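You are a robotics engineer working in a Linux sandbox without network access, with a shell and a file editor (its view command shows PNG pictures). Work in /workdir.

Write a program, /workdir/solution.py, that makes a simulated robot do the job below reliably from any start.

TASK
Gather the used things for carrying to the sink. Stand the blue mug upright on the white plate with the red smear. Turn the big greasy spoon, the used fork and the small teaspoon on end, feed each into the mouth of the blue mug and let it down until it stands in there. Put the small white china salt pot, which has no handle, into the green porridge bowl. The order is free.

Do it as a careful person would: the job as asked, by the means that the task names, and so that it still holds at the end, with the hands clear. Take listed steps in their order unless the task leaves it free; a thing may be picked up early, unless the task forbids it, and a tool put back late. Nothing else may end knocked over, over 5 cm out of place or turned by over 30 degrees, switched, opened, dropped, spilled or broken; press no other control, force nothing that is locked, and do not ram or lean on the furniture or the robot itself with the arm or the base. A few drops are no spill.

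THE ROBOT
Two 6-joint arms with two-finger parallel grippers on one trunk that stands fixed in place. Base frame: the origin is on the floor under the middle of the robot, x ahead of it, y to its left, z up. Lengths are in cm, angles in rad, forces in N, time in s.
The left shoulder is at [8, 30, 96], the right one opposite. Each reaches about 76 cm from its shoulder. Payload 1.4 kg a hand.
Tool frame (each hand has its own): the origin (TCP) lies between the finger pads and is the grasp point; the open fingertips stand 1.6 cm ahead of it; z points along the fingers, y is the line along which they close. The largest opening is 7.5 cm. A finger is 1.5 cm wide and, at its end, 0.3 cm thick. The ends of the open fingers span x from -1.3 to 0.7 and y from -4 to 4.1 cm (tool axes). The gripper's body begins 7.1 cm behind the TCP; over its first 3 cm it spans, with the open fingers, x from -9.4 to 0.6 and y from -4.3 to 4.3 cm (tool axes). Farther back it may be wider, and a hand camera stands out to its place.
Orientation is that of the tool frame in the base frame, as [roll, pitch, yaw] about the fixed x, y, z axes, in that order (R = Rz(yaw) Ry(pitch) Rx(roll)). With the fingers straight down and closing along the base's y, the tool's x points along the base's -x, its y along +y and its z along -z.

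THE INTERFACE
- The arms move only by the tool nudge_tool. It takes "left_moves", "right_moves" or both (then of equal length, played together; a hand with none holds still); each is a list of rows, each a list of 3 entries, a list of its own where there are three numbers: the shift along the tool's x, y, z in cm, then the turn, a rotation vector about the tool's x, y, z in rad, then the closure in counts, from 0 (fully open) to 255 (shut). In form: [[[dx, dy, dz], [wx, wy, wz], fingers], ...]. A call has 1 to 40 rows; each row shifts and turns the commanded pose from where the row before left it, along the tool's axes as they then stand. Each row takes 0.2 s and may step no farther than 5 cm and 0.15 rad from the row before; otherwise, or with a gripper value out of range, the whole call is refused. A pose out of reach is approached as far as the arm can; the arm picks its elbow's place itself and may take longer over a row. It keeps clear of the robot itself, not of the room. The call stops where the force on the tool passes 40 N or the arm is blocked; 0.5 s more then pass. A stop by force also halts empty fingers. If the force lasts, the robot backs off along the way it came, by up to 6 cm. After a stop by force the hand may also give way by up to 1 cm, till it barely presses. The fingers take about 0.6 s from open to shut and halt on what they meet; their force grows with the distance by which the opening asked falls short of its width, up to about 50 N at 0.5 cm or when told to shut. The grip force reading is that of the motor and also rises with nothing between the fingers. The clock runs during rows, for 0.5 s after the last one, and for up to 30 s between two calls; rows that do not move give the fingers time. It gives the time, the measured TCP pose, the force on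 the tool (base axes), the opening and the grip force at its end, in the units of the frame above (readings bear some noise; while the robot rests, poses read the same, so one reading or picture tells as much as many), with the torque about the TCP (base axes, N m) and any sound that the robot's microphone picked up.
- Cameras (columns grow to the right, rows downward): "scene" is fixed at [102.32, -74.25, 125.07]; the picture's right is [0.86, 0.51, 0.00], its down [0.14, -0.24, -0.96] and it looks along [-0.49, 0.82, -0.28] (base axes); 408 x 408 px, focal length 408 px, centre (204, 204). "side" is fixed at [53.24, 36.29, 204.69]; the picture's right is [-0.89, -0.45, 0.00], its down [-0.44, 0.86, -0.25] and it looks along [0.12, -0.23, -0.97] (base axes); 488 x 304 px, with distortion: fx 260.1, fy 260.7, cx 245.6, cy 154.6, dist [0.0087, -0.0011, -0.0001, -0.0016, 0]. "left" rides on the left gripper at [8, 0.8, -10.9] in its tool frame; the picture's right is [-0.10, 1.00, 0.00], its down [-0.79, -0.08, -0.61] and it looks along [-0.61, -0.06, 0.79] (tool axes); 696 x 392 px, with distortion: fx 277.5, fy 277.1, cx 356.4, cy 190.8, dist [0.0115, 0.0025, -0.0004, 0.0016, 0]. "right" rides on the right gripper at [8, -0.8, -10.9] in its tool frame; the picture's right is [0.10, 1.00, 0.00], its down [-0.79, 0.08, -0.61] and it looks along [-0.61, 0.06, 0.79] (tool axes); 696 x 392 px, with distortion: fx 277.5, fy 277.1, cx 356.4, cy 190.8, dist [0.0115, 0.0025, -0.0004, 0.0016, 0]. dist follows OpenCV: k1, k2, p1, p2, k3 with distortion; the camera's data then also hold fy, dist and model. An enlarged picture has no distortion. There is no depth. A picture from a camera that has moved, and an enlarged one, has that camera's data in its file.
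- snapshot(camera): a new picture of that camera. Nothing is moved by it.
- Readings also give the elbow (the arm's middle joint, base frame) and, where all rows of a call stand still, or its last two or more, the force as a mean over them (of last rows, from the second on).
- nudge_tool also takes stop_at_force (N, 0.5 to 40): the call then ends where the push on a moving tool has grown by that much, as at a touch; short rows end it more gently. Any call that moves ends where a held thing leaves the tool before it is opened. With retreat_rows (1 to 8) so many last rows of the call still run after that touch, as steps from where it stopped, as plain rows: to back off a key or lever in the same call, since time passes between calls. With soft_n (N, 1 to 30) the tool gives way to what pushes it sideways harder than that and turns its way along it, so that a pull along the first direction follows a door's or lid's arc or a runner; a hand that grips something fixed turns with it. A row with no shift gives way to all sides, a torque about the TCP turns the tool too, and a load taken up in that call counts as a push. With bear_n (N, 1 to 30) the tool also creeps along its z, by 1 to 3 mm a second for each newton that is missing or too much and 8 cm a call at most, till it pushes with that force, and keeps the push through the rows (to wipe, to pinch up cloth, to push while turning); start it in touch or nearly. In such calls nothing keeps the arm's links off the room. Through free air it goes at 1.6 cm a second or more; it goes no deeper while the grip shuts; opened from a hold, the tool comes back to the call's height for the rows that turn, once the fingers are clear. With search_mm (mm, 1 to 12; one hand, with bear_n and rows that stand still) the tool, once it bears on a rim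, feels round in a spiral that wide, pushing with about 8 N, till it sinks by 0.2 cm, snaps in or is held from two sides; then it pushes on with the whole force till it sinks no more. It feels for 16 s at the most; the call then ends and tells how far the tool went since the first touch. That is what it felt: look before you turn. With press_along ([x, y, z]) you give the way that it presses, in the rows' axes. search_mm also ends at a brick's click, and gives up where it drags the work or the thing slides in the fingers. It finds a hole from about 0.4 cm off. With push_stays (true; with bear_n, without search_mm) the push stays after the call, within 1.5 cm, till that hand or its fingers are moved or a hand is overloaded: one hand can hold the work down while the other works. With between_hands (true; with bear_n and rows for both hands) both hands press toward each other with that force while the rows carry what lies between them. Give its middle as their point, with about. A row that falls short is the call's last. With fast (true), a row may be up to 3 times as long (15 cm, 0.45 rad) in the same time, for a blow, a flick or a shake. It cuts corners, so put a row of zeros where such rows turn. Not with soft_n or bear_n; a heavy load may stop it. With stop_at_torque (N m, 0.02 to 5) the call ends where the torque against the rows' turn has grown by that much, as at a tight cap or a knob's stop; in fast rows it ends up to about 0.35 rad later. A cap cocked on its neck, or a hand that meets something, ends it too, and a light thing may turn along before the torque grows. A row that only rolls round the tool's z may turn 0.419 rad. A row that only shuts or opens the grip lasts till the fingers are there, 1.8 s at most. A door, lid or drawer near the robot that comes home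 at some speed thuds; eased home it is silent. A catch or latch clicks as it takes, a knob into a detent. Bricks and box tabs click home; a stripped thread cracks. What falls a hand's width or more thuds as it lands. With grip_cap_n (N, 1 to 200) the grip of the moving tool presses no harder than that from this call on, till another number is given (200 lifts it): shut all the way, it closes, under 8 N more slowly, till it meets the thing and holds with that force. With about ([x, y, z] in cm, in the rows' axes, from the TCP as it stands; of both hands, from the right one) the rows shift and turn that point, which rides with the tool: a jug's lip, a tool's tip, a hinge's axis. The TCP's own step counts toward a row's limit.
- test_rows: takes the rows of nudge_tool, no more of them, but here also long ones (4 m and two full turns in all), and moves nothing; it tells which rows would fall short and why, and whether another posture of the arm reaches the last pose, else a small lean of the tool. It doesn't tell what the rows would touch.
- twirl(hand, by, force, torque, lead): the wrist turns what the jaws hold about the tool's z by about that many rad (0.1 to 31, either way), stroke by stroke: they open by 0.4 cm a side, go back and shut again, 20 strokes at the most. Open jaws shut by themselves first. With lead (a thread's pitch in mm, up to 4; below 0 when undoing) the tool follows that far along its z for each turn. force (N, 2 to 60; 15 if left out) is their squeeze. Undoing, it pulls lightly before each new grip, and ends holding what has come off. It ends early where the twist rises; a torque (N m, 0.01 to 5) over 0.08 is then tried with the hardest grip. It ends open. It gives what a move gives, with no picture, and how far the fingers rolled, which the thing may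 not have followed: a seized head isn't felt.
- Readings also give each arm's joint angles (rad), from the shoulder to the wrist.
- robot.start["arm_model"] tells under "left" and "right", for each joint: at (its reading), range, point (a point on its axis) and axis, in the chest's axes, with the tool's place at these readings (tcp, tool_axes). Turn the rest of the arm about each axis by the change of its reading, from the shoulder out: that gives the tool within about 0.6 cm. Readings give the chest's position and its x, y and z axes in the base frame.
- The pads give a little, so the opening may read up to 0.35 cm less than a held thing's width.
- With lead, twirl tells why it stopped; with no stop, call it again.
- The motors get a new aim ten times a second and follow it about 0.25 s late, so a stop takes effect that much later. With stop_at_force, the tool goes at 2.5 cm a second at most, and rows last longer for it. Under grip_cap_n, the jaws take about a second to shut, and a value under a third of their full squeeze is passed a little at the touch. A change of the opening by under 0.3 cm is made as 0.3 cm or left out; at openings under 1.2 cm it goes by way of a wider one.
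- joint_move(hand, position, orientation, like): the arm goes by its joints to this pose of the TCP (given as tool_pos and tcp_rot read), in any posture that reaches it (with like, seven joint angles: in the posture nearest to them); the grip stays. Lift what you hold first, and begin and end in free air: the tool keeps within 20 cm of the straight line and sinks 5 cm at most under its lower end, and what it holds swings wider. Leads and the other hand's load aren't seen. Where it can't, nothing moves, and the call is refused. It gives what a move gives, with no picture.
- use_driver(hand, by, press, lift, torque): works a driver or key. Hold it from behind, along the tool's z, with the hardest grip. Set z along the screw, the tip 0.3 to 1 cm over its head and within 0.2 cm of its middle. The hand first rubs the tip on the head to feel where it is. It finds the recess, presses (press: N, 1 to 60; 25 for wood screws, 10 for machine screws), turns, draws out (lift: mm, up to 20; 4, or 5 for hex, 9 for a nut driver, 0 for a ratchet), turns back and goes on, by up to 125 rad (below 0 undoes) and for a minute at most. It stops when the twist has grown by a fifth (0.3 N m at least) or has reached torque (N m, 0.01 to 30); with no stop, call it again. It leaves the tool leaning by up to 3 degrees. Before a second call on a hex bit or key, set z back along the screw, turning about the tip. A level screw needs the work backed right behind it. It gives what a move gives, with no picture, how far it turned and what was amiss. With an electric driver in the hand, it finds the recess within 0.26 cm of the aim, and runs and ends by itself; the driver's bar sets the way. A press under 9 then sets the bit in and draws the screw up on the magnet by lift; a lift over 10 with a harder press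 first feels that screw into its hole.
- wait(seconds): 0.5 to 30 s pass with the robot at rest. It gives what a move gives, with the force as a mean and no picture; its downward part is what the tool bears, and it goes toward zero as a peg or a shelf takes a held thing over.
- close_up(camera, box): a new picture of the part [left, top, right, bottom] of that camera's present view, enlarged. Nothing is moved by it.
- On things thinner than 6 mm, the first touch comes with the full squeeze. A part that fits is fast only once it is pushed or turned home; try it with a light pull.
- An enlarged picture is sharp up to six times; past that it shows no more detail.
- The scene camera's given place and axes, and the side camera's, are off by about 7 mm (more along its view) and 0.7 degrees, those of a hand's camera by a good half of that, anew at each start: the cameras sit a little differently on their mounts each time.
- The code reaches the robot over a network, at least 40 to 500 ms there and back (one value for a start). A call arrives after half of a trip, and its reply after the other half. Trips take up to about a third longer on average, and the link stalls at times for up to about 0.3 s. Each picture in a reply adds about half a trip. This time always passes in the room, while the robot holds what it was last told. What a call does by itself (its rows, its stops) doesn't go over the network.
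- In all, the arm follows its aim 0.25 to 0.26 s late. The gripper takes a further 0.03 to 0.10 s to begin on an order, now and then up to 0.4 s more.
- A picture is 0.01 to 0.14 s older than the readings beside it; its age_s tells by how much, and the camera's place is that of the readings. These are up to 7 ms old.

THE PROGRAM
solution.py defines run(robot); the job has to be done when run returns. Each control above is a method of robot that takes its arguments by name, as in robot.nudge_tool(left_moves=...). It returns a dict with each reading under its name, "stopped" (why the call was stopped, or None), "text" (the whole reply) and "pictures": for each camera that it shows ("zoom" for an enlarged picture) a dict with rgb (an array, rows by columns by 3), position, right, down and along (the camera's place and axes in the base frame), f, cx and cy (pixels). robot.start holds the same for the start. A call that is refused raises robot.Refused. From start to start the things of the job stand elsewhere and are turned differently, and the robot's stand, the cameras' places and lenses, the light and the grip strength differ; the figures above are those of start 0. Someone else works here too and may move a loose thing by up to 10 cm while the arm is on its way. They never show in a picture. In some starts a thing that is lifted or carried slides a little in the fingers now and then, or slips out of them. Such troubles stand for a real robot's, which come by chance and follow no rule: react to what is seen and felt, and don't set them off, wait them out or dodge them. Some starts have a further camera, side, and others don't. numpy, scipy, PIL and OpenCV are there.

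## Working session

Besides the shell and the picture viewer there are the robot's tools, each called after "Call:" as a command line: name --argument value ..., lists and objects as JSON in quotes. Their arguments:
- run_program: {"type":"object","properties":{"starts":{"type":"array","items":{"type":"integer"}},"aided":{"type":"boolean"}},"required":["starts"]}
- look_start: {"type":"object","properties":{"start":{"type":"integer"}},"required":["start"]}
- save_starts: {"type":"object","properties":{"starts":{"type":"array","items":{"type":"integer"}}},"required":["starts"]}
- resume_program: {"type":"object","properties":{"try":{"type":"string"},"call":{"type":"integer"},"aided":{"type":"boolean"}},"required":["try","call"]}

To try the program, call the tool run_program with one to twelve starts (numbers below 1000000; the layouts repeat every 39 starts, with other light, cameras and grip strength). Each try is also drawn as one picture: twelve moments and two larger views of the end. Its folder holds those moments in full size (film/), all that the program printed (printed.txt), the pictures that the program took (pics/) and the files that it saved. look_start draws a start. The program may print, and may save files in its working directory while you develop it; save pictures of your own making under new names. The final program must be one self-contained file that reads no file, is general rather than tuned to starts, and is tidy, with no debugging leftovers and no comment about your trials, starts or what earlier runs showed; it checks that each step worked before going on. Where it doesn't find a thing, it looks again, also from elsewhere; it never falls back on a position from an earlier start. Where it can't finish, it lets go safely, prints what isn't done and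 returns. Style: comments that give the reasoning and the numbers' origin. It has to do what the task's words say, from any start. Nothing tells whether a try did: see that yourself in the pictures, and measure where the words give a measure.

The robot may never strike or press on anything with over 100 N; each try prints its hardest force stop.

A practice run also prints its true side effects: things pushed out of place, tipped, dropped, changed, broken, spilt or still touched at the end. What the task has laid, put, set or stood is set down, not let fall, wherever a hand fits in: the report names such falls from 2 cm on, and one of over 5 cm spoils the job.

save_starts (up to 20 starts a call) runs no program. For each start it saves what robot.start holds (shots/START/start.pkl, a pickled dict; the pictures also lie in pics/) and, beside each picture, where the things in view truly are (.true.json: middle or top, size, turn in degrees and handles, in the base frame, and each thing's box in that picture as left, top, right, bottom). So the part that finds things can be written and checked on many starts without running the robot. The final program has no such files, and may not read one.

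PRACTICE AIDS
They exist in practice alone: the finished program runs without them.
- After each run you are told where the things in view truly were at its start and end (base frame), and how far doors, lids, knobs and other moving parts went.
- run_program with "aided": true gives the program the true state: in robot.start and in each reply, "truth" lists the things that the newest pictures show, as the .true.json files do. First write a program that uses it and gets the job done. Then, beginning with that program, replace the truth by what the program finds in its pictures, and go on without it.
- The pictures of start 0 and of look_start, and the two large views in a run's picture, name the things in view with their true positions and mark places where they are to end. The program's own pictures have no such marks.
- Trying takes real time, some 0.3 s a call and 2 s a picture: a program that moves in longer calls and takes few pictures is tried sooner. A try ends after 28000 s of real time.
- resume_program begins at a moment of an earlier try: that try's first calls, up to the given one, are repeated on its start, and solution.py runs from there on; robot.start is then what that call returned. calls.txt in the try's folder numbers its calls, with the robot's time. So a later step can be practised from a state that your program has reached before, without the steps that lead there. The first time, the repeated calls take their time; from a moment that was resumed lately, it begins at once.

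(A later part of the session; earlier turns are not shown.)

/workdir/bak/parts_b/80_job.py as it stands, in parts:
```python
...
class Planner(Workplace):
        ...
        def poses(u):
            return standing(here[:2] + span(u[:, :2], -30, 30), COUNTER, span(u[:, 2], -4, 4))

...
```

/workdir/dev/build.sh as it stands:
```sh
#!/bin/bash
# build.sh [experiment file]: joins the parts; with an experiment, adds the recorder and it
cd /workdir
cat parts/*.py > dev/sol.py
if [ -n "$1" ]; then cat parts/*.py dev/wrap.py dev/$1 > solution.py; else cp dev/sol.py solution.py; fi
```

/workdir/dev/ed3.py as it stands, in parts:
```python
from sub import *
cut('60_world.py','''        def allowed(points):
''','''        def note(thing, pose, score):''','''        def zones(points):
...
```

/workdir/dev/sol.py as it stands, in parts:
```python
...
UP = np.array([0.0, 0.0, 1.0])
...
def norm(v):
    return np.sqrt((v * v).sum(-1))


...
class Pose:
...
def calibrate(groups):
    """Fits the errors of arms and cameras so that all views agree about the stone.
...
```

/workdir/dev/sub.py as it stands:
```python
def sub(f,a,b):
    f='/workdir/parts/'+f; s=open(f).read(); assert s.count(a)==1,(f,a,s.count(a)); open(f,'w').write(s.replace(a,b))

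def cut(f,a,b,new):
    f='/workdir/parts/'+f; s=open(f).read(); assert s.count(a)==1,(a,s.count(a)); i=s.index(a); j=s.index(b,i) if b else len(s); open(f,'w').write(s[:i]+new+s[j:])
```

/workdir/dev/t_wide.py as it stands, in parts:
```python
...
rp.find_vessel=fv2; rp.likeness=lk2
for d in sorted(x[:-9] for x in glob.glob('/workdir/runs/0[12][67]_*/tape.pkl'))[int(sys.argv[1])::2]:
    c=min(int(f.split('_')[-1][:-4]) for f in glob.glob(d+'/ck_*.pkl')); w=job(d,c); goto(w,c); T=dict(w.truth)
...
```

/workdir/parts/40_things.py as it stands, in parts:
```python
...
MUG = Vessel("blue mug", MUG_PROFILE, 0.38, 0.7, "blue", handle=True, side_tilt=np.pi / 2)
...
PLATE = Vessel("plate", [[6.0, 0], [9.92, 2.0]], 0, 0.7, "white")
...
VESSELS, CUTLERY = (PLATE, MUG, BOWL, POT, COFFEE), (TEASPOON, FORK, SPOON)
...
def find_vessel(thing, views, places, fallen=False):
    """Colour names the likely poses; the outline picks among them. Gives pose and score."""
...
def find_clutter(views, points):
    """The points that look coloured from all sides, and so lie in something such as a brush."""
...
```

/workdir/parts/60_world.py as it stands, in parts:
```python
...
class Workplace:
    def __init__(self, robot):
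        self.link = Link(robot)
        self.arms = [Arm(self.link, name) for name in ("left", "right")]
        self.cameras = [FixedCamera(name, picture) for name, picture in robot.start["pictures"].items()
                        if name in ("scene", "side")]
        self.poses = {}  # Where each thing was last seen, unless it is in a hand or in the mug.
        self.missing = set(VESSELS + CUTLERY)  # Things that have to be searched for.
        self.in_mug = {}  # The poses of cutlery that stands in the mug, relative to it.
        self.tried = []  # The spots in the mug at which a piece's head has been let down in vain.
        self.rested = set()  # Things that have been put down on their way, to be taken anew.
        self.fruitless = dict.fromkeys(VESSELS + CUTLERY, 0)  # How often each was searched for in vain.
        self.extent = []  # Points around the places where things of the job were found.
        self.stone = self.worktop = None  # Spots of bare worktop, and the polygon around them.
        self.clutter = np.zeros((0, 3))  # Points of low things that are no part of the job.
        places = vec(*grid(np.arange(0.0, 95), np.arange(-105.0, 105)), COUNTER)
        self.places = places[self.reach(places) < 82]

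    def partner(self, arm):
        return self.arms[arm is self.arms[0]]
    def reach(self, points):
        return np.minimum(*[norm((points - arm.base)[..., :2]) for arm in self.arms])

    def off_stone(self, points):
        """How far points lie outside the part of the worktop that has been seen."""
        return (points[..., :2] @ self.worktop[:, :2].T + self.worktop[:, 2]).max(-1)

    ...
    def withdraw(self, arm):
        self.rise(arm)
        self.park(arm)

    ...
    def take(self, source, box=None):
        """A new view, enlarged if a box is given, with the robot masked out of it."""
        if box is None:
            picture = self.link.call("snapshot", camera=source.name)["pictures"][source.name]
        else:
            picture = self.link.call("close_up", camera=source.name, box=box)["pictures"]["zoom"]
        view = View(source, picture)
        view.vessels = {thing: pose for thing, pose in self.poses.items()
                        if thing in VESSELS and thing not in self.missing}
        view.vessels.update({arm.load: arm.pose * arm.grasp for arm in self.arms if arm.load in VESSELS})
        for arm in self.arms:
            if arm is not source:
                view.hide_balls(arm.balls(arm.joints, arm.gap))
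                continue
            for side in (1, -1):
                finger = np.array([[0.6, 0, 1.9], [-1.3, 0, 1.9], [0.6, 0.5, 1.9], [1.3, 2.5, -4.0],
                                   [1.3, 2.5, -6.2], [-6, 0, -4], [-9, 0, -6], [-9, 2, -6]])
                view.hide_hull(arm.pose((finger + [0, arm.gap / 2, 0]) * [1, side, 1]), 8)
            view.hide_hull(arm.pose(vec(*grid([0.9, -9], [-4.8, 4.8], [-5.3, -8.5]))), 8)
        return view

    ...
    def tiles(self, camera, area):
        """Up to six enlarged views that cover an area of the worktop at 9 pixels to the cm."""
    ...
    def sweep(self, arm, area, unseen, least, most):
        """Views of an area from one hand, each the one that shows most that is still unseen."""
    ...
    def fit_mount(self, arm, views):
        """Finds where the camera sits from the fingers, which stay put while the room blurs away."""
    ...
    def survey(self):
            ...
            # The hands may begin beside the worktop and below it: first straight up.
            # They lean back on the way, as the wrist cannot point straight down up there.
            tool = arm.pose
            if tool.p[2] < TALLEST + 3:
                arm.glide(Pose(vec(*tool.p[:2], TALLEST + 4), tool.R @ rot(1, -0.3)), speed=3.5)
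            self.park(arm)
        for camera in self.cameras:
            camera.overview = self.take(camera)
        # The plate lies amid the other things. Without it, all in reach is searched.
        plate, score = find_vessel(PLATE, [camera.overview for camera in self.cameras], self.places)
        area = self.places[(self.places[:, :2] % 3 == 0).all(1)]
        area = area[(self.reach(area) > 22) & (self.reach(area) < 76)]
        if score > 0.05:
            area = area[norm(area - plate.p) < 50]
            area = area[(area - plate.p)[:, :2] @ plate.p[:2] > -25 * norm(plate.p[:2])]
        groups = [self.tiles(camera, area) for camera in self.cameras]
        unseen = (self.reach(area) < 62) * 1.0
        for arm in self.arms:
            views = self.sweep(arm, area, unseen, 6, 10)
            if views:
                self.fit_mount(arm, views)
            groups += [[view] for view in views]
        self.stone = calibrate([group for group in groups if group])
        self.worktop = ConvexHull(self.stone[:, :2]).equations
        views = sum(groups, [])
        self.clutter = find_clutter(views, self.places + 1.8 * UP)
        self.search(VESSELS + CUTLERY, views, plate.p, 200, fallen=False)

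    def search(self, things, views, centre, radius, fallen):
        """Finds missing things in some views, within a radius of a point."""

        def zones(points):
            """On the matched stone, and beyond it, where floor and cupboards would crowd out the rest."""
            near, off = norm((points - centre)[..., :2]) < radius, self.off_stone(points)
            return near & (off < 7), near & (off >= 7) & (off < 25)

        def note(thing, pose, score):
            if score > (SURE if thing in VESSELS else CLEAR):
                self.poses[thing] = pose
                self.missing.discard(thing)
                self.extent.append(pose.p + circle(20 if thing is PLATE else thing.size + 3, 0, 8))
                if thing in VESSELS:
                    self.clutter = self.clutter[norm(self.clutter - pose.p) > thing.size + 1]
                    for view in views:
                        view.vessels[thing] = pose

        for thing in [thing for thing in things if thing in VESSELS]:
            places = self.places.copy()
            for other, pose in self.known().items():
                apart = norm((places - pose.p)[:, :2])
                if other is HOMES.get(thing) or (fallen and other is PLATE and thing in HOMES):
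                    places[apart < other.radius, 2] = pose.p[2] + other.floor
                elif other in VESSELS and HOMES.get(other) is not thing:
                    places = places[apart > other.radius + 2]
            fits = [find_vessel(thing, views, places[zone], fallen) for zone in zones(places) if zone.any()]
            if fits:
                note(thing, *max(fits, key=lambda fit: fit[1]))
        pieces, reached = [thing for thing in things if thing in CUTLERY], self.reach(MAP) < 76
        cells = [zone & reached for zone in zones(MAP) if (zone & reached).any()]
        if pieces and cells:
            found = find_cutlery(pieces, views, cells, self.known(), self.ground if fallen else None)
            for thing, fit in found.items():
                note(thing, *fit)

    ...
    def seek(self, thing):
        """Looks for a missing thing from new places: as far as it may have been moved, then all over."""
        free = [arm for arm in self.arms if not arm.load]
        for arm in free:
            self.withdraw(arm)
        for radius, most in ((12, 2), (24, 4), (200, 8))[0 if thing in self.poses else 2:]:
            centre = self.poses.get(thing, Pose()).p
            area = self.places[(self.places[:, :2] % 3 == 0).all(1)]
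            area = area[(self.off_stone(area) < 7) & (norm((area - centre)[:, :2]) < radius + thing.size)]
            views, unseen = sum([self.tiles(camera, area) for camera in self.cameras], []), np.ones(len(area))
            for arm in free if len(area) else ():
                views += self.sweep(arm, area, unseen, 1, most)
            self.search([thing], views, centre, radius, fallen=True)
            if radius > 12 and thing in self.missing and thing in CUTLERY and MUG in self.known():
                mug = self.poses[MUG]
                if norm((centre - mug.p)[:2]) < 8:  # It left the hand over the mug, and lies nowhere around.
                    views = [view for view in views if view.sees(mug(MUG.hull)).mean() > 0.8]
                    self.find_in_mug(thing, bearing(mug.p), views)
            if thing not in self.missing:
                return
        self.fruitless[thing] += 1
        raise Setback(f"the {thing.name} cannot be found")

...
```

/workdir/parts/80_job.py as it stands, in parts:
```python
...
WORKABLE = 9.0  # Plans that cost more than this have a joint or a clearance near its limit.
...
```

```bash
cd /workdir/dev; python3 - <<'E'
from sub import *
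cut('60_world.py','''        # The plate lies amid the other things. Without it, all in reach is searched.''','''    def search(self''','''        plate, score = find_vessel(PLATE, [camera.overview for camera in self.cameras], self.places)
        area = self.around(plate if score > 0.05 else None)
        groups = [self.tiles(camera, area) for camera in self.cameras]
        unseen = (self.reach(area) < 62) * 1.0
        for arm in self.arms:
            views = self.sweep(arm, area, unseen, 6, 10)
            if views:
                self.fit_mount(arm, views)
            groups += [[view] for view in views]
        self.stone = calibrate([group for group in groups if group])
        self.worktop = ConvexHull(self.stone[:, :2]).equations
        views = sum(groups, [])
        self.clutter = find_clutter(views, self.places + 1.8 * UP)
        self.search(VESSELS + CUTLERY, views, plate.p, 200, fallen=False)
        if self.missing:  # Even the yellow mug has to be found before the work, as it may be in the way.
            views += self.look_over(self.around(self.poses.get(PLATE)), 6)
            self.search([thing for thing in VESSELS + CUTLERY if thing in self.missing],
                        views, plate.p, 200, fallen=False)

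    def around(self, plate):
        """Spots to be looked at. The plate lies amid the other things; without it, they are all in reach."""
        area = self.lattice[(self.reach(self.lattice) > 22) & (self.reach(self.lattice) < 76)]
        if plate is None:
            return area
        way = (area - plate.p)[:, :2]
        return area[(norm(way) < 50) & (way @ plate.p[:2] > -25 * norm(plate.p[:2]))]

    def look_over(self, area, most):
        """New views of an area, from the fixed cameras and from the hands that are empty."""
        views, unseen = sum([self.tiles(camera, area) for camera in self.cameras], []), np.ones(len(area))
        for arm in self.arms:
            if len(area) and not arm.load:
                views += self.sweep(arm, area, unseen, 1, most)
        return views

''')
sub('60_world.py','''        self.places = places[self.reach(places) < 82]
''','''        self.places = places[self.reach(places) < 82]
        self.lattice = self.places[(self.places[:, :2] % 3 == 0).all(1)]  # Enough to aim cameras by.
''')
sub('60_world.py','''            fits = [find_vessel(thing, views, places[zone], fallen) for zone in zones(places) if zone.any()]
            if fits:
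                note(thing, *max(fits, key=lambda fit: fit[1]))
''','''            # Beyond the stone, other china shows only in part, and may pass for it by a little.
            fits = [(*find_vessel(thing, views, places[zone], fallen), trust)
                    for zone, trust in zip(zones(places), (1, 0.75)) if zone.any()]
            if fits:
                pose, score, trust = max(fits, key=lambda fit: fit[1] * fit[2])
                note(thing, pose, score * trust)
''')
cut('60_world.py','''        free = [arm for arm in self.arms if not arm.load]
        for arm in free:''','''            self.search([thing], views, centre, radius, fallen=True)''','''        for arm in self.arms:
            if not arm.load:
                self.withdraw(arm)
        stages = (12, 2), (24, 4), (200, 8)  # The radius, and the number of views from each hand.
        centre, before = self.poses.get(thing, Pose()).p, self.fruitless[thing]
        margin = max(self.off_stone(centre) * (thing in self.poses), 0) + 7 + 9 * before
        for radius, most in stages if thing in self.poses and not before else stages[2:]:
            near = norm((self.lattice - centre)[:, :2]) < radius + thing.size
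            views = self.look_over(self.lattice[near & (self.off_stone(self.lattice) < margin)], most)
''')
E
sed -n '/def seek/,/def find_in_mug/p' ../parts/60_world.py; grep -n fruitless ../parts/*.py
```

```text
    def seek(self, thing):
        """Looks for a missing thing from new places: as far as it may have been moved, then all over."""
        for arm in self.arms:
            if not arm.load:
                self.withdraw(arm)
        stages = (12, 2), (24, 4), (200, 8)  # The radius, and the number of views from each hand.
        centre, before = self.poses.get(thing, Pose()).p, self.fruitless[thing]
        margin = max(self.off_stone(centre) * (thing in self.poses), 0) + 7 + 9 * before
        for radius, most in stages if thing in self.poses and not before else stages[2:]:
            near = norm((self.lattice - centre)[:, :2]) < radius + thing.size
            views = self.look_over(self.lattice[near & (self.off_stone(self.lattice) < margin)], most)
            self.search([thing], views, centre, radius, fallen=True)
            if radius > 12 and thing in self.missing and thing in CUTLERY and MUG in self.known():
                mug = self.poses[MUG]
                if norm((centre - mug.p)[:2]) < 8:  # It left the hand over the mug, and lies nowhere around.
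                    views = [view for view in views if view.sees(mug(MUG.hull)).mean() > 0.8]
                    self.find_in_mug(thing, bearing(mug.p), views)
            if thing not in self.missing:
                return
        self.fruitless[thing] += 1
        raise Setback(f"the {thing.name} cannot be found")

    def find_in_mug(self, thing, way, views, before=()):
../parts/60_world.py:27:        self.fruitless = dict.fromkeys(VESSELS + CUTLERY, 0)  # How often each was searched for in vain.
../parts/60_world.py:377:        centre, before = self.poses.get(thing, Pose()).p, self.fruitless[thing]
../parts/60_world.py:390:        self.fruitless[thing] += 1
../parts/90_run.py:189:                self.fruitless[thing] += 1
../parts/90_run.py:241:                    and max(self.fruitless[thing], self.fruitless[home]) < SEARCHES
```

```bash
cd /workdir; dev/build.sh; ls -d runs/0[12][67]_* | tr '\n' ' '; cd dev; sed -i "s#\[int(sys.argv\[1\])::2\]:#[int(sys.argv[1])::2]:\n    if os.environ.get('ONLY') and d.split('start')[-1] not in os.environ['ONLY'].split(): continue#" t_wide.py; (OMP_NUM_THREADS=1 ONLY="46 144 154 155 159" python3 t_wide.py 0 & OMP_NUM_THREADS=1 ONLY="46 144 154 155 159" python3 t_wide.py 1; wait)
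```

```text
runs/016_start100 runs/016_start107 runs/016_start108 runs/016_start110 runs/016_start114 runs/016_start81 runs/016_start84 runs/016_start88 runs/016_start89 runs/016_start90 runs/016_start91 runs/016_start95 runs/017_start100 runs/017_start107 runs/017_start116 runs/017_start39 runs/017_start42 runs/017_start46 runs/017_start57 runs/017_start69 runs/017_start75 runs/017_start81 runs/017_start88 runs/017_start90 runs/026_start117 runs/026_start120 runs/026_start122 runs/026_start125 runs/026_start126 runs/026_start131 runs/026_start133 runs/026_start137 runs/026_start138 runs/026_start140 runs/026_start142 runs/026_start144 runs/027_start129 runs/027_start145 runs/027_start147 runs/027_start148 runs/027_start150 runs/027_start151 runs/027_start152 runs/027_start153 runs/027_start154 runs/027_start155 runs/027_start156 runs/027_start159 027_154 c1 pl 69/00/08 bl 48/00/00 gr 11/00/00 sa 72/14/00 ye 16/04/00 te 40/28/23 fo 49/21/15 bi 58/21/13 ['green bowl missing', 'yellow mug missing'] 35s
/017_46 c1 pl 43/00/09 bl 42/00/00 gr 42/00/00 sa 75/00/13 ye 00/12/00 te 00/31/28 fo 57/35/27 bi 51/24/22 ['yellow mug missing', 'teaspoon missing'] 39s
026_144 c1 pl 46/00/16 bl 52/00/05 gr 39/00/09 sa 49/00/41 ye 54/06/00 te 57/28/11 fo 59/25/15 bi 60/27/14  35s
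027_155 c1 pl 61/00/11 bl 47/00/07 gr 45/00/00 sa 62/15/00 ye 50/00/05 te 65/14/22 fo 49/19/17 bi 59/20/20  31s
027_159 c1 pl 55/00/13 bl 49/00/11 gr 42/00/07 sa 67/00/13 ye 56/08/00 te 53/21/22 fo 51/19/22 bi 48/19/20  44s
```

```bash
cd /workdir; cat parts/80_job.py; cat parts/70_holds.py
```

```text
# --------------------------------------------------------------------------------------------
# Planning the grasps
# --------------------------------------------------------------------------------------------

WORKABLE = 9.0  # Plans that cost more than this have a joint or a clearance near its limit.
BEARABLE = 12.6  # So much is put up with once a plan is under way, or if there is no other.


class Planner(Workplace):
    """A plan is a point of the unit cube. Its stops are the places that the hand passes:
    each has tool poses, an opening, and the thing's poses if that needs room too."""

    def strain(self, arm, thing, cost, stops, home_stops=()):
        """Adds the cost of joints near their limits and of tight room to that of some plans.

        Room is costly to test, so that only the likelier plans are. Only at a thing's home may
        the hand go among the handles in the mug, where it slowly feels its way.
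        """
        room, wary = self.room(arm, without=thing, partner_at=[PARKED]), len(stops) * (thing is not MUG)
        stops = [*stops, *home_stops]
        solved = [arm.ik(tools) for tools, _, _ in stops]
        cost = cost + barrier(np.min([margin for _, margin in solved], 0) / 0.04)
        likely = np.argsort(cost + 2 * RANDOM.random(len(cost)))[:250]
        hand, load = np.full((2, len(likely)), np.inf)
        for k, ((q, _), (_, gap, poses)) in enumerate(zip(solved, stops)):
            hand = np.minimum(hand, self.hand_room(arm, room, q[likely], gap, TIP_COUNT))
            if k < wary:
                hand = np.minimum(hand, self.sheaf_room(arm.balls(q[likely], gap)))
            if poses is not None:
                balls = carry_balls(poses[likely], thing.balls)
                load = np.minimum(load, room.clearance(balls, len(thing.balls)))
        total = cost + 1000
        total[likely] = cost[likely] + barrier(hand / 0.5) + barrier(load / 0.4)
        return total

    def picking(self, arm, thing, hold, pose, u):
        """Tool poses for taking a thing up, their costs, and the stops on the way."""
        # The hand comes from the arm's side, or from above if the thing lies on its side.
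        coming = np.where(np.asarray(pose.toppled)[..., None], -UP, pose.p - arm.base)
        heading = bearing((coming[..., None, :] @ pose.R)[..., 0, :])
        tools, cost = hold.tools(thing, pose, heading, self.ground, u)
        if thing in VESSELS:  # Beside a toppled thing, jaws that are not level may dig in.
            bottom = pose(thing.hull)[..., 2].min(-1)
            spare = hold.spare(tools, lambda points: points[..., 2] - bottom[..., None])
            cost = cost + pose.toppled * ((tools.R[:, 2, 1] / 0.5) ** 2 + barrier(spare / 0.4))
        ways = (0, hold.way_out(tools, pose), hold.lift * UP)
        return tools, cost, [(tools.shifted(way), hold.opening, None) for way in ways]

    @staticmethod
    def lowering(hold, grasps, goals, ways):
        """The stops on the way to some goals, and on the way out."""
        tools = goals * grasps.inv()
        stops = [(tools.shifted(way), hold.opening, None) for way in (0, hold.way_out(tools, goals))]
        return stops + [(tools.shifted(way), hold.widths[0] + 1, goals.shifted(way)) for way in ways]

    def homing(self, thing, hold, grasps, u):
        """Poses for a thing in its home and 3 cm over its rim, their costs, and the stops on the way."""
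        home = HOMES[thing]
        floor, rise = self.poses[home].p + home.floor * UP, (home.height - home.floor + 3) * UP
        off = vec(*span(u[:, :2], -1, 1).T, 0)
        if thing in VESSELS:
            # Leaning a little, or off the middle, brings a far home within reach. The bowl's
            # bottom is flat for 0.9 cm around the pot's foot, and then rises by one in two.
            room, slope, lean = (1.5, 0, 0.08) if thing is MUG else (2.5, 0.5, 0.26)
            leans, off = Pose.of(vec(0, 0, 0, *span(u[:, 2:4], -lean, lean).T, 0)), room * off
            raised = 0.8 * thing.radius * np.sin(leans.tilt) + slope * np.maximum(norm(off) - 0.9, 0)
            goals = Pose(floor + off + vec(0, 0, raised), leans.R @ rot(2, span(u[:, 4], -4, 4)))
            cost = (norm(off) / 1.6) ** 2 + (leans.tilt / lean) ** 2
            ways = [UP + share * (rise - UP + 0.8 * off) for share in (0, 0.4, 0.7, 1)]
        else:
            # Head down, or its weight would lever a long piece out over the rim. All lean away
            # from the robot, and each stands nearer than the last, so that they nest.
            swerve, lean = span(u[:, 2], -1.0, 1.0), span(u[:, 3], 0.1, 0.45)
            away = rot(2, bearing(floor) + swerve)
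            foot = off * [1.2, 1.5, 0] - [0.3 + 0.9 * len(self.in_mug), 0, 0]
            goals = placed(away @ rot(1, lean + np.pi / 2) @ rot(0, span(u[:, 4], -4, 4)),
                           thing.point(thing.size), floor + (away @ foot[..., None])[..., 0])
            cost = swerve ** 2 + ((lean - 0.25) / 0.25) ** 2 + 0.7 * off[:, 0] ** 2
            for spot in self.tried:
                cost += 5 * np.exp(-(norm(goals(thing.tip)[:, 0] - spot) / 1.3) ** 2)
            ways = [1.6 * UP, 4 * UP, 7.5 * UP, rise]
        return goals, goals.shifted(ways[-1]), cost, self.lowering(hold, grasps, goals, ways)

    def picking_cost(self, arm, thing, pose, u):
        """The cost of just taking a thing up; a plan has four numbers."""
        return self.strain(arm, thing, *self.picking(arm, thing, HOLDS[thing], pose, u)[1:])

    def direct_cost(self, arm, thing, pose, u):
        """The cost of taking a thing up and straight to its home; a plan has nine numbers."""
        tools, pick_cost, pick_stops = self.picking(arm, thing, HOLDS[thing], pose, u[:, :4])
        home_cost, home_stops = self.homing(thing, HOLDS[thing], tools.inv() * pose, u[:, 4:])[2:]
        return self.strain(arm, thing, pick_cost + home_cost, pick_stops, home_stops)

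    def plan_grasp(self, thing):
        """Arm and tool pose that lead straight home, or else any that take the thing up, or None."""
        pose, hold, plans = self.poses[thing], HOLDS[thing], []
        # Putting cutlery down to take it anew can pay, but only once. China gains little by it.
        limit = BEARABLE if thing in self.rested else WORKABLE
        detour = 6 if thing in CUTLERY and thing not in self.rested else limit
        for arm in self.arms:
            cost, u = optimise(lambda u: self.picking_cost(arm, thing, pose, u), 4)
            if cost < WORKABLE:
                plans.append((cost + detour, arm, u))
                cost, u = optimise(lambda u: self.direct_cost(arm, thing, pose, u), 9)
                plans += [(cost, arm, u[:4])] * bool(cost < limit)
        if not plans:
            return None
        _, arm, u = min(plans, key=lambda plan: plan[0])
        return arm, self.picking(arm, thing, hold, pose, u[None])[0][0]

    def plan_draw(self):
        """Arm, hold, and first and last tool pose that make the mug easier to take up, or None."""
        pose = self.poses[MUG]

        def drawing(arm, hold, u):
            tools, cost, stops = self.picking(arm, MUG, hold, pose, u[:, :4])
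            ends, grasps = hold.drawn(tools, bearing(arm.base - pose.p), u[:, 4:]), tools.inv() * pose
            drawn = ends * grasps
            out = (drawn.p - arm.base) * [1, 1, 0]
            # The rim is easy to take within 66 cm, and if a mug that lies turns it to the arm.
            cost += np.maximum(norm(out) - 66, 0) / 2 + 4 * (drawn.R[..., 2] * out).sum(-1) / norm(out)
            cost += norm(ends.p - tools.p) / 20 + norm((ends * tools.inv()).turn()) / 2
            on_way = [tools.towards(ends, share) for share in (0.25, 0.5, 0.75)]
            stops += [(each, hold.opening, each * grasps) for each in on_way]
            stops += self.lowering(hold, grasps, drawn, [0])
            return self.strain(arm, MUG, cost, stops), tools, ends

        plans = [(*optimise(lambda u: drawing(arm, hold, u)[0], 7), arm, hold)
                 for arm in self.arms for hold in ([EarHold] if pose.toppled else [EarHold, Rake])]
        cost, u, arm, hold = min(plans, key=lambda plan: plan[0])
        if cost > 1.5 * WORKABLE:
            return None
        _, tools, ends = drawing(arm, hold, u[None])
        return arm, hold, tools[0], ends[0]

    def plan_slide(self, arm, thing, pose):
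        """The shortest level move after which a thing can be lifted: it may lie under the plate's rim."""
        slides = vec(*grid(np.arange(-4, 4.1, 0.5), np.arange(-4, 4.1, 0.5)), 0)
        lifts = np.arange(1.3, 3.5, 0.5)[:, None] * UP
        balls = carry_balls(pose.shifted(slides[:, None] + lifts), thing.balls)
        room = self.room(arm, near=100, partner_at=[PARKED])
        clearance = room.clearance(balls, len(thing.balls)).min(-1)
        reachable = arm.ik(arm.pose.shifted(slides))[1] > 0
        return slides[(norm(slides) + 10 * np.maximum(0.9 - clearance, 0) - 20 * reachable).argmin()]

    def plan_homing(self, arm, guess=None):
        """Cost, plan, and the poses in and over its home, for a load as it is held."""

        def homing(u):
            goals, aboves, cost, stops = self.homing(arm.load, arm.hold, arm.grasp, u)
            return self.strain(arm, arm.load, cost, [], stops), goals, aboves

        cost, u = optimise(lambda u: homing(u)[0], 5, guess)
        _, goals, aboves = homing(u[None])
        return cost, u, goals[0], aboves[0]

    def plan_rest(self, arm):
        """A pose on bare worktop for a load, from which one of the hands can take it home."""
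        thing, here = arm.load, (arm.pose * arm.grasp).p
        cells = np.ones(MAP.shape[:2], bool)
        cells[tuple(map_cell(self.stone).astype(int).T[::-1])] = False
        unknown = (ndimage.distance_transform_edt(cells) / MAP_SCALE).astype(np.float32)

        def resting(u, attitude, taker):
            rests = standing(here[:2] + span(u[:, :2], -30, 30), COUNTER, span(u[:, 2], -4, 4)) * attitude
            if not taker:  # Held askew, a thing may have to be put down askew.
                roll = np.pi if thing in CUTLERY else 0.3
                rests = rests * Pose(R=rot(1, span(u[:, 3], -0.3, 0.3)) @ rot(0, span(u[:, 4], -roll, roll)))
            if not taker or attitude.toppled:
                rests = rests.shifted(vec(0, 0, COUNTER - rests(thing.hull)[..., 2].min(-1)))
            under = rests(thing.hull[::5])
            # Spots that were matched lie about 1.5 cm apart wherever the stone is bare.
            cost = np.maximum(sample(unknown, map_cell(under)) - 1.5, 0).mean(1) + rests.p[:, 2] - COUNTER
            cost += np.maximum(self.off_stone(under).max(1) + 2, 0) + norm(rests.p - here) / 60 + rests.tilt
            cost = self.strain(arm, thing, cost, self.lowering(arm.hold, arm.grasp, rests, (0, 4 * UP)))
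            if taker:
                likely, unlikely = np.split(np.argsort(cost), [250])
                cost[likely] += self.direct_cost(taker, thing, rests[likely], u[likely, 3:])
                cost[unlikely] += 1000
            else:  # The nearer it lies, the more ways there are to take it again.
                cost += np.maximum(self.reach(rests.p) - 40, 0) / 8
            return cost, rests

        # What lay toppled may be put down as it lay, only turned to suit the hand better.
        attitudes = [Pose()] + [Pose(R=arm.taken_from.R)] * bool(arm.taken_from.toppled)
        for takers, size in ((self.arms, 12), ([None], 5)):
            plans = [(*optimise(lambda u: resting(u, attitude, taker)[0], size), attitude, taker)
                     for attitude in attitudes for taker in takers]
            cost, u, attitude, taker = min(plans, key=lambda plan: plan[0])
            if cost < 2 * WORKABLE:
                return resting(u[None], attitude, taker)[1][0]
        raise Setback(f"there is no place to put the {thing.name} down")


# --------------------------------------------------------------------------------------------
# Ways to hold the things
#
# `tools` maps points of the unit cube to tool poses and their costs; `heading` is the way the
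# hand comes, as a bearing in the thing's frame. The jaws come at `opening`, and have the thing
# if they halt within `widths`. `slack` is how far it may have shifted and turned in them, in
# the tool's axes.
# --------------------------------------------------------------------------------------------

class Hold:
    @staticmethod
    def seats(thing, grasp, gap):
        """The frame in which the thing may have slipped, and the likely ways for it to sit."""
        return Pose(), [grasp]

    @classmethod
    def spare(cls, tools, distance):
        """The room between the open hand and whatever a function gives the distance from."""
        balls = carry_balls(tools, hand_balls(cls.opening))
        return (distance(balls[..., :3]) - balls[..., 3]).min(-1)


class RimHold(Hold):
    """The mug is wider than the jaws open, so they pinch its wall, to the left or the right."""

    opening, widths, lift = 3.2, (0.15, 1.9), 3.8
    slack = [0.8, 0.5, 0.8, 0.15, 0.2, 0.15]

    @staticmethod
    def tools(thing, pose, heading, ground, u):
        yaw, tilt, side = heading + span(u[:, 0], -1.3, 1.3), span(u[:, 1], 0.3, 1.22), np.sign(u[:, 2] - 0.5)
        # The flat inner pad spans a chord of 3.9 cm. The flatter the hand, the less deep it dips.
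        front, slope = 1.9 - 1.45 * tilt, np.tan(tilt + 0.095)
        depth = np.minimum(2.3, (3.9 - front) / slope)
        corner = vec((depth * slope - front) / 2, 3.4 * side, thing.height - depth)
        tools = pose * Pose(R=rot(2, yaw)) * placed(pointing(0, tilt), [0.47, 0, 1.57], corner)
        from_handle = np.abs(wrap(yaw + side * np.pi / 2))
        return tools, (np.maximum(tilt - 0.6, 0) / 0.5) ** 2 + barrier((from_handle - 0.7) / 0.15)

    @staticmethod
    def way_out(tools, poses):
        return 4.0 * poses.R[..., 2]


class EarHold(Hold):
    """A pinch on the mug's handle: enough to draw it nearer, or to swing it round where it lies."""

    opening, widths, lift = 3.2, (0.4, 2.7), 0.5

    @classmethod
    def tools(cls, thing, pose, heading, ground, u):
        # Of a standing mug, only the handle's upper half can be reached, and only from above.
        last, tilt, roll = (len(thing.bar) - 2, 2.6, np.pi) if pose.toppled else (6, 1.55, 1.6)
        k = (u[:, 0] * (last - 0.01)).astype(int) + 1
        R = pointing(heading + span(u[:, 1], -0.9, 0.9), span(u[:, 2], 0.6, tilt))
        R = R @ rot(2, span(u[:, 3], -roll, roll))
        tools = placed(R, [-0.3, 0, 0.5 + 0.5 * pose.toppled], thing.bar[k])
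        askew = (tools.R[..., 1] * (thing.bar[k + 1] - thing.bar[k - 1])).sum(-1) / 2
        return pose * tools, (askew / 0.3) ** 2 + barrier(cls.spare(tools, thing.distance) / 0.3)

    @staticmethod
    def way_out(tools, poses):
        return -4.0 * tools.R[..., 2]

    @staticmethod
    def drawn(tools, inward, u):
        """Where the hand goes to with the mug: it slides toward the arm, and may turn."""
        slides = rot(2, inward + span(u[:, 0], -1.2, 1.2))[..., 0] * span(u[:, 1:2], 4, 14)
        return Pose(tools.p + slides, rot(2, span(u[:, 2], -2, 2)) @ tools.R)


class Rake(Hold):
    """For a far mug with its handle turned away, which nothing can pinch.

    The shut fingers lie flat beside it, one over the other, and push it aside with their straight
    edge while they draw back. It rolls along them, which brings its handle 0.75 rad round.
    They push 5.3 cm up: the hand sags by 1.5 cm on the way, and from 6.5 cm on the mug would tip.
    """

    opening, widths, lift = 0.0, (-1.0, 0.5), 0.0

    @classmethod
    def tools(cls, thing, pose, heading, ground, u):
        side = np.sign(u[:, 0] - 0.5)
        R = pointing(0, span(u[:, 1], 1.1, 1.55)) @ rot(2, -side * np.pi / 2)
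        tools = placed(R, [0.8, 0, -1.6], vec(-0.35, side * thing.radius, 5.3))
        tools = Pose(R=rot(2, heading - side * span(u[:, 2], 0, 0.4))) * tools
        spare = cls.spare(tools, lambda points: ball_distance(points, thing.balls[-len(thing.bar):]))
        return pose * tools, 3 + 3 * np.cos(0.75 * side - heading) + barrier(spare / 0.5)

    @staticmethod
    def way_out(tools, poses):
        return -2.0 * tools.R[..., 0] - 2.0 * tools.R[..., 2]

    @staticmethod
    def drawn(tools, inward, u):
        return tools.shifted(tools.R @ [7.0, 0, -4.5] * [1, 1, 0])


class BellyHold(Hold):
    """The pot just fits between the jaws, with 0.2 cm a side to spare at its belly.

    The lower they take it, the farther it can slide before it is lost; the higher, the flatter
    the hand can lie, and the farther it reaches. It is too round for a turn to show or matter.
    """

    opening, widths, lift = FULL_GAP, (4.8, 7.35), 3.0
    slack = [1.0, 0.3, 1.0, 0.02, 0.1, 0.02]

    @staticmethod
    def tools(thing, pose, heading, ground, u):
        # A pot that lies may be taken either way round, and also from the side of its foot.
        yaw, tilt = heading + span(u[:, 0], -1.3, 1.3), span(u[:, 1], 0, np.where(pose.toppled, 2.7, 1.4))
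        height = span(u[:, 2], 4.9, 6.8) - np.interp(tilt, [1.4, 2.0], [0, 2.6])
        R = pointing(0, tilt) @ rot(2, np.pi * (pose.toppled & (u[:, 3] > 0.5)))
        # Jaws that shut short of its axis squeeze it out, so their ends go 0.7 to 1.9 cm past it.
        deep = np.abs(2 * u[:, 3] - 1)
        tools = placed(R, vec(-0.1, 0, span(deep, 0.9, -0.3)), vec(0, 0, height))
        return pose * Pose(R=rot(2, yaw)) * tools, 1.5 * u[:, 2] ** 2 + 0.2 * tilt + 0.6 * (1 - deep) ** 2

    @staticmethod
    def way_out(tools, poses):
        return 2.0 * UP - 4.0 * tools.R[..., 2]


class HandleHold(Hold):
    """Cutlery is taken across its handle, with the fingertips down on what it lies on."""

    opening, widths, lift = 2.8, (0.04, 1.8), 4.0
    slack = [1.6, 0.3, 0.6, 0.15, 0.3, 0.06]
    TIPS = np.array([[x, y, z] for x, z in ((0.47, 1.57), (-0.2, 1.68), (-0.9, 1.23)) for y in (-1.5, 1.5)])

    @classmethod
    def tools(cls, thing, pose, heading, ground, u):
        point = pose(thing.point(span(u[:, :1], -0.75, 0.1) * thing.size))[:, 0]
        pitch, roll = span(u[:, 1], -0.9, 0.9), span(u[:, 2], -0.5, 0.5)
        R = rot(2, pose.yaw) @ rot(0, roll) @ pointing(np.pi * (u[:, 3] > 0.5), pitch)
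        floor = ground(point[:, None] + R[:, None, :, 1] * [[-1.8], [0], [1.8]]).max(-1)
        # The handle comes to lie between the pads, as far above their ends as above the floor.
        height, lowest = point[:, 2] - floor, (R[:, 2] @ cls.TIPS.T).min(-1)
        tools = placed(R, vec(-0.2, 0, (height + lowest + 0.2 * R[:, 2, 0]) / R[:, 2, 2]), point)
        # Jaws that lean sideways must still reach below the handle with the higher finger.
        bite = np.minimum(height, 1.7) - 1.5 * np.abs(np.sin(roll))
        cost = barrier(bite / 0.25) + (pitch / 0.9) ** 2 + np.maximum(height - 2.5, 0) ** 2
        # From a roll of about 0.3 rad on, they tip the handle over. And the head is too wide for them.
        head = thing.balls[thing.balls[:, 0] > 0.35 * thing.size][::3]
        spare = cls.spare(pose.inv() * tools, lambda points: ball_distance(points, head))
        cost += (roll / 0.22) ** 2 + barrier(spare / 0.3)
        # Over the plate the plan stops short, and touch does the rest.
        return tools.shifted(np.outer(floor > COUNTER, 0.9 * UP)), cost + 0.7 * (floor > COUNTER)

    @staticmethod
    def way_out(tools, poses):
        return 1.5 * UP - 3.0 * tools.R[..., 2]

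    @staticmethod
    def seats(thing, grasp, gap):
        """A gap as small as the handle's thickness means that it has tipped over, either way."""
        x = grasp.inv()(np.array([[-0.3, 0, 0.8]]))[0, 0]
        rise = (thing.point(x + 1) - thing.point(x - 1))[2] / 2
        grip = Pose(thing.point(x), rot(1, -np.arctan(rise)))
        held = grasp * grip
        frame = Pose(held.p * [1, 0, 1], rot(1, -np.arctan2(held.R[2, 0], held.R[0, 0])))
        if gap > thing.THICKNESS + 0.05:
            return frame, [grasp.shifted(frame.p - held.p)]
        return frame, [frame * Pose(R=rot(0, way * np.pi / 2)) * grip.inv() for way in (1, -1)]


HOLDS = {MUG: RimHold, POT: BellyHold, TEASPOON: HandleHold, FORK: HandleHold, SPOON: HandleHold}
```

```bash
cd /workdir/dev; python3 - <<'E'
from sub import *
sub('80_job.py','''        if cost > 1.5 * WORKABLE:
''','''        if cost > (1.5 + 0.25 * self.fruitless[MUG]) * WORKABLE:  # More is dared if new looks did not help.
''')
E
cat > exp10.py <<'E'
DROP = ('side',)
E
./build.sh exp10.py; grep -n '.\{111,\}' ../parts/*.py; python3 unused.py; time OMP_NUM_THREADS=1 python3 t_dry.py all 0 38 0 3 2>&1 | tail -20
```

```text
imp os
arg outline eye 922
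arg seats thing 1649
arg seats gap 1649
arg tools ground 1667
arg way_out tools 1678
arg tools ground 1688
arg way_out poses 1699
arg tools ground 1720
arg way_out poses 1729
arg drawn inward 1733
arg drawn u 1733
arg tools thing 1748
arg tools ground 1748
arg way_out poses 1759
arg tools heading 1771
arg way_out poses 1790
38 OK  salt:rB t66 tip[0.6 6.2] blue:rR t47 fork:rH t22 big :rH t16 teas:rH t2 | m0.01 rows 994 {} 40s
 0 OK  salt:lB t65 tip[1.  5.6] blue:rE t76 turn-20 slide14 blue:rR t70 fork:lH t10 big :rH t15 aside0 big :rH t8 teas:rH t33 aside0 teas:rH t6 | m0.03 rows 1380 {'dish brush': 1.9} 72s
 3 OK  salt:lB t66 tip[1.3 5.5] blue:rR t71 turn0 slide8 blue:rR t70 fork:lH t24 big :rH t27 teas:rH t11 | m0.02 rows 1014 {'dish brush': -0.5} 45s
real	2m37.319s
user	2m35.375s
sys	0m1.230s
```

```bash
cd /workdir; grep -n '\bos\b' parts/*.py; head -60 parts/10_geometry.py; rm -rf bak/parts_h; cp -r parts bak/parts_h; df -h /workdir | tail -1
```

```text
"""Gathers the used things: mug onto the plate, cutlery into the mug, salt pot into the bowl.

Lengths are in cm, angles in rad, forces in N. The sizes of the hand and of the things were
measured in enlarged pictures.
"""
import cv2
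import numpy as np
from scipy import fft, ndimage
from scipy.optimize import least_squares
from scipy.sparse.csgraph import dijkstra
from scipy.spatial import ConvexHull
from scipy.spatial.distance import cdist
from scipy.spatial.transform import Rotation

COUNTER = 90.0  # Height of the worktop. Touch, not this figure, ends each way down.
UP = np.array([0.0, 0.0, 1.0])
RANDOM = np.random.default_rng(1)


class Setback(Exception):
    """A step did not work out; looking again and trying anew may cure it."""


# --------------------------------------------------------------------------------------------
# Geometry. Poses and points may carry leading axes, so that many are handled at once.
# --------------------------------------------------------------------------------------------

def rot(axis, angle):
    """Rotation matrices about the x (0), y (1) or z (2) axis."""
    angle = np.asarray(angle, float)
    j, k = (axis + 1) % 3, (axis + 2) % 3
    R = np.zeros(angle.shape + (3, 3))
    R[..., axis, axis] = 1
    R[..., j, j] = R[..., k, k] = np.cos(angle)
    R[..., k, j], R[..., j, k] = np.sin(angle), -np.sin(angle)
    return R


def vec(*parts):
    return np.stack(np.broadcast_arrays(*parts), -1).astype(float)


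def norm(v):
    return np.sqrt((v * v).sum(-1))


def bearing(v):
    return np.arctan2(v[..., 1], v[..., 0])


def wrap(angle):
    return (angle + np.pi) % (2 * np.pi) - np.pi


def span(share, low, high):
    return low + share * (high - low)


def circle(radius, z=0.0, count=36):
    angle = np.linspace(0, 2 * np.pi, count + 1)
/dev/vda        252G   10G   72G  13% /
```

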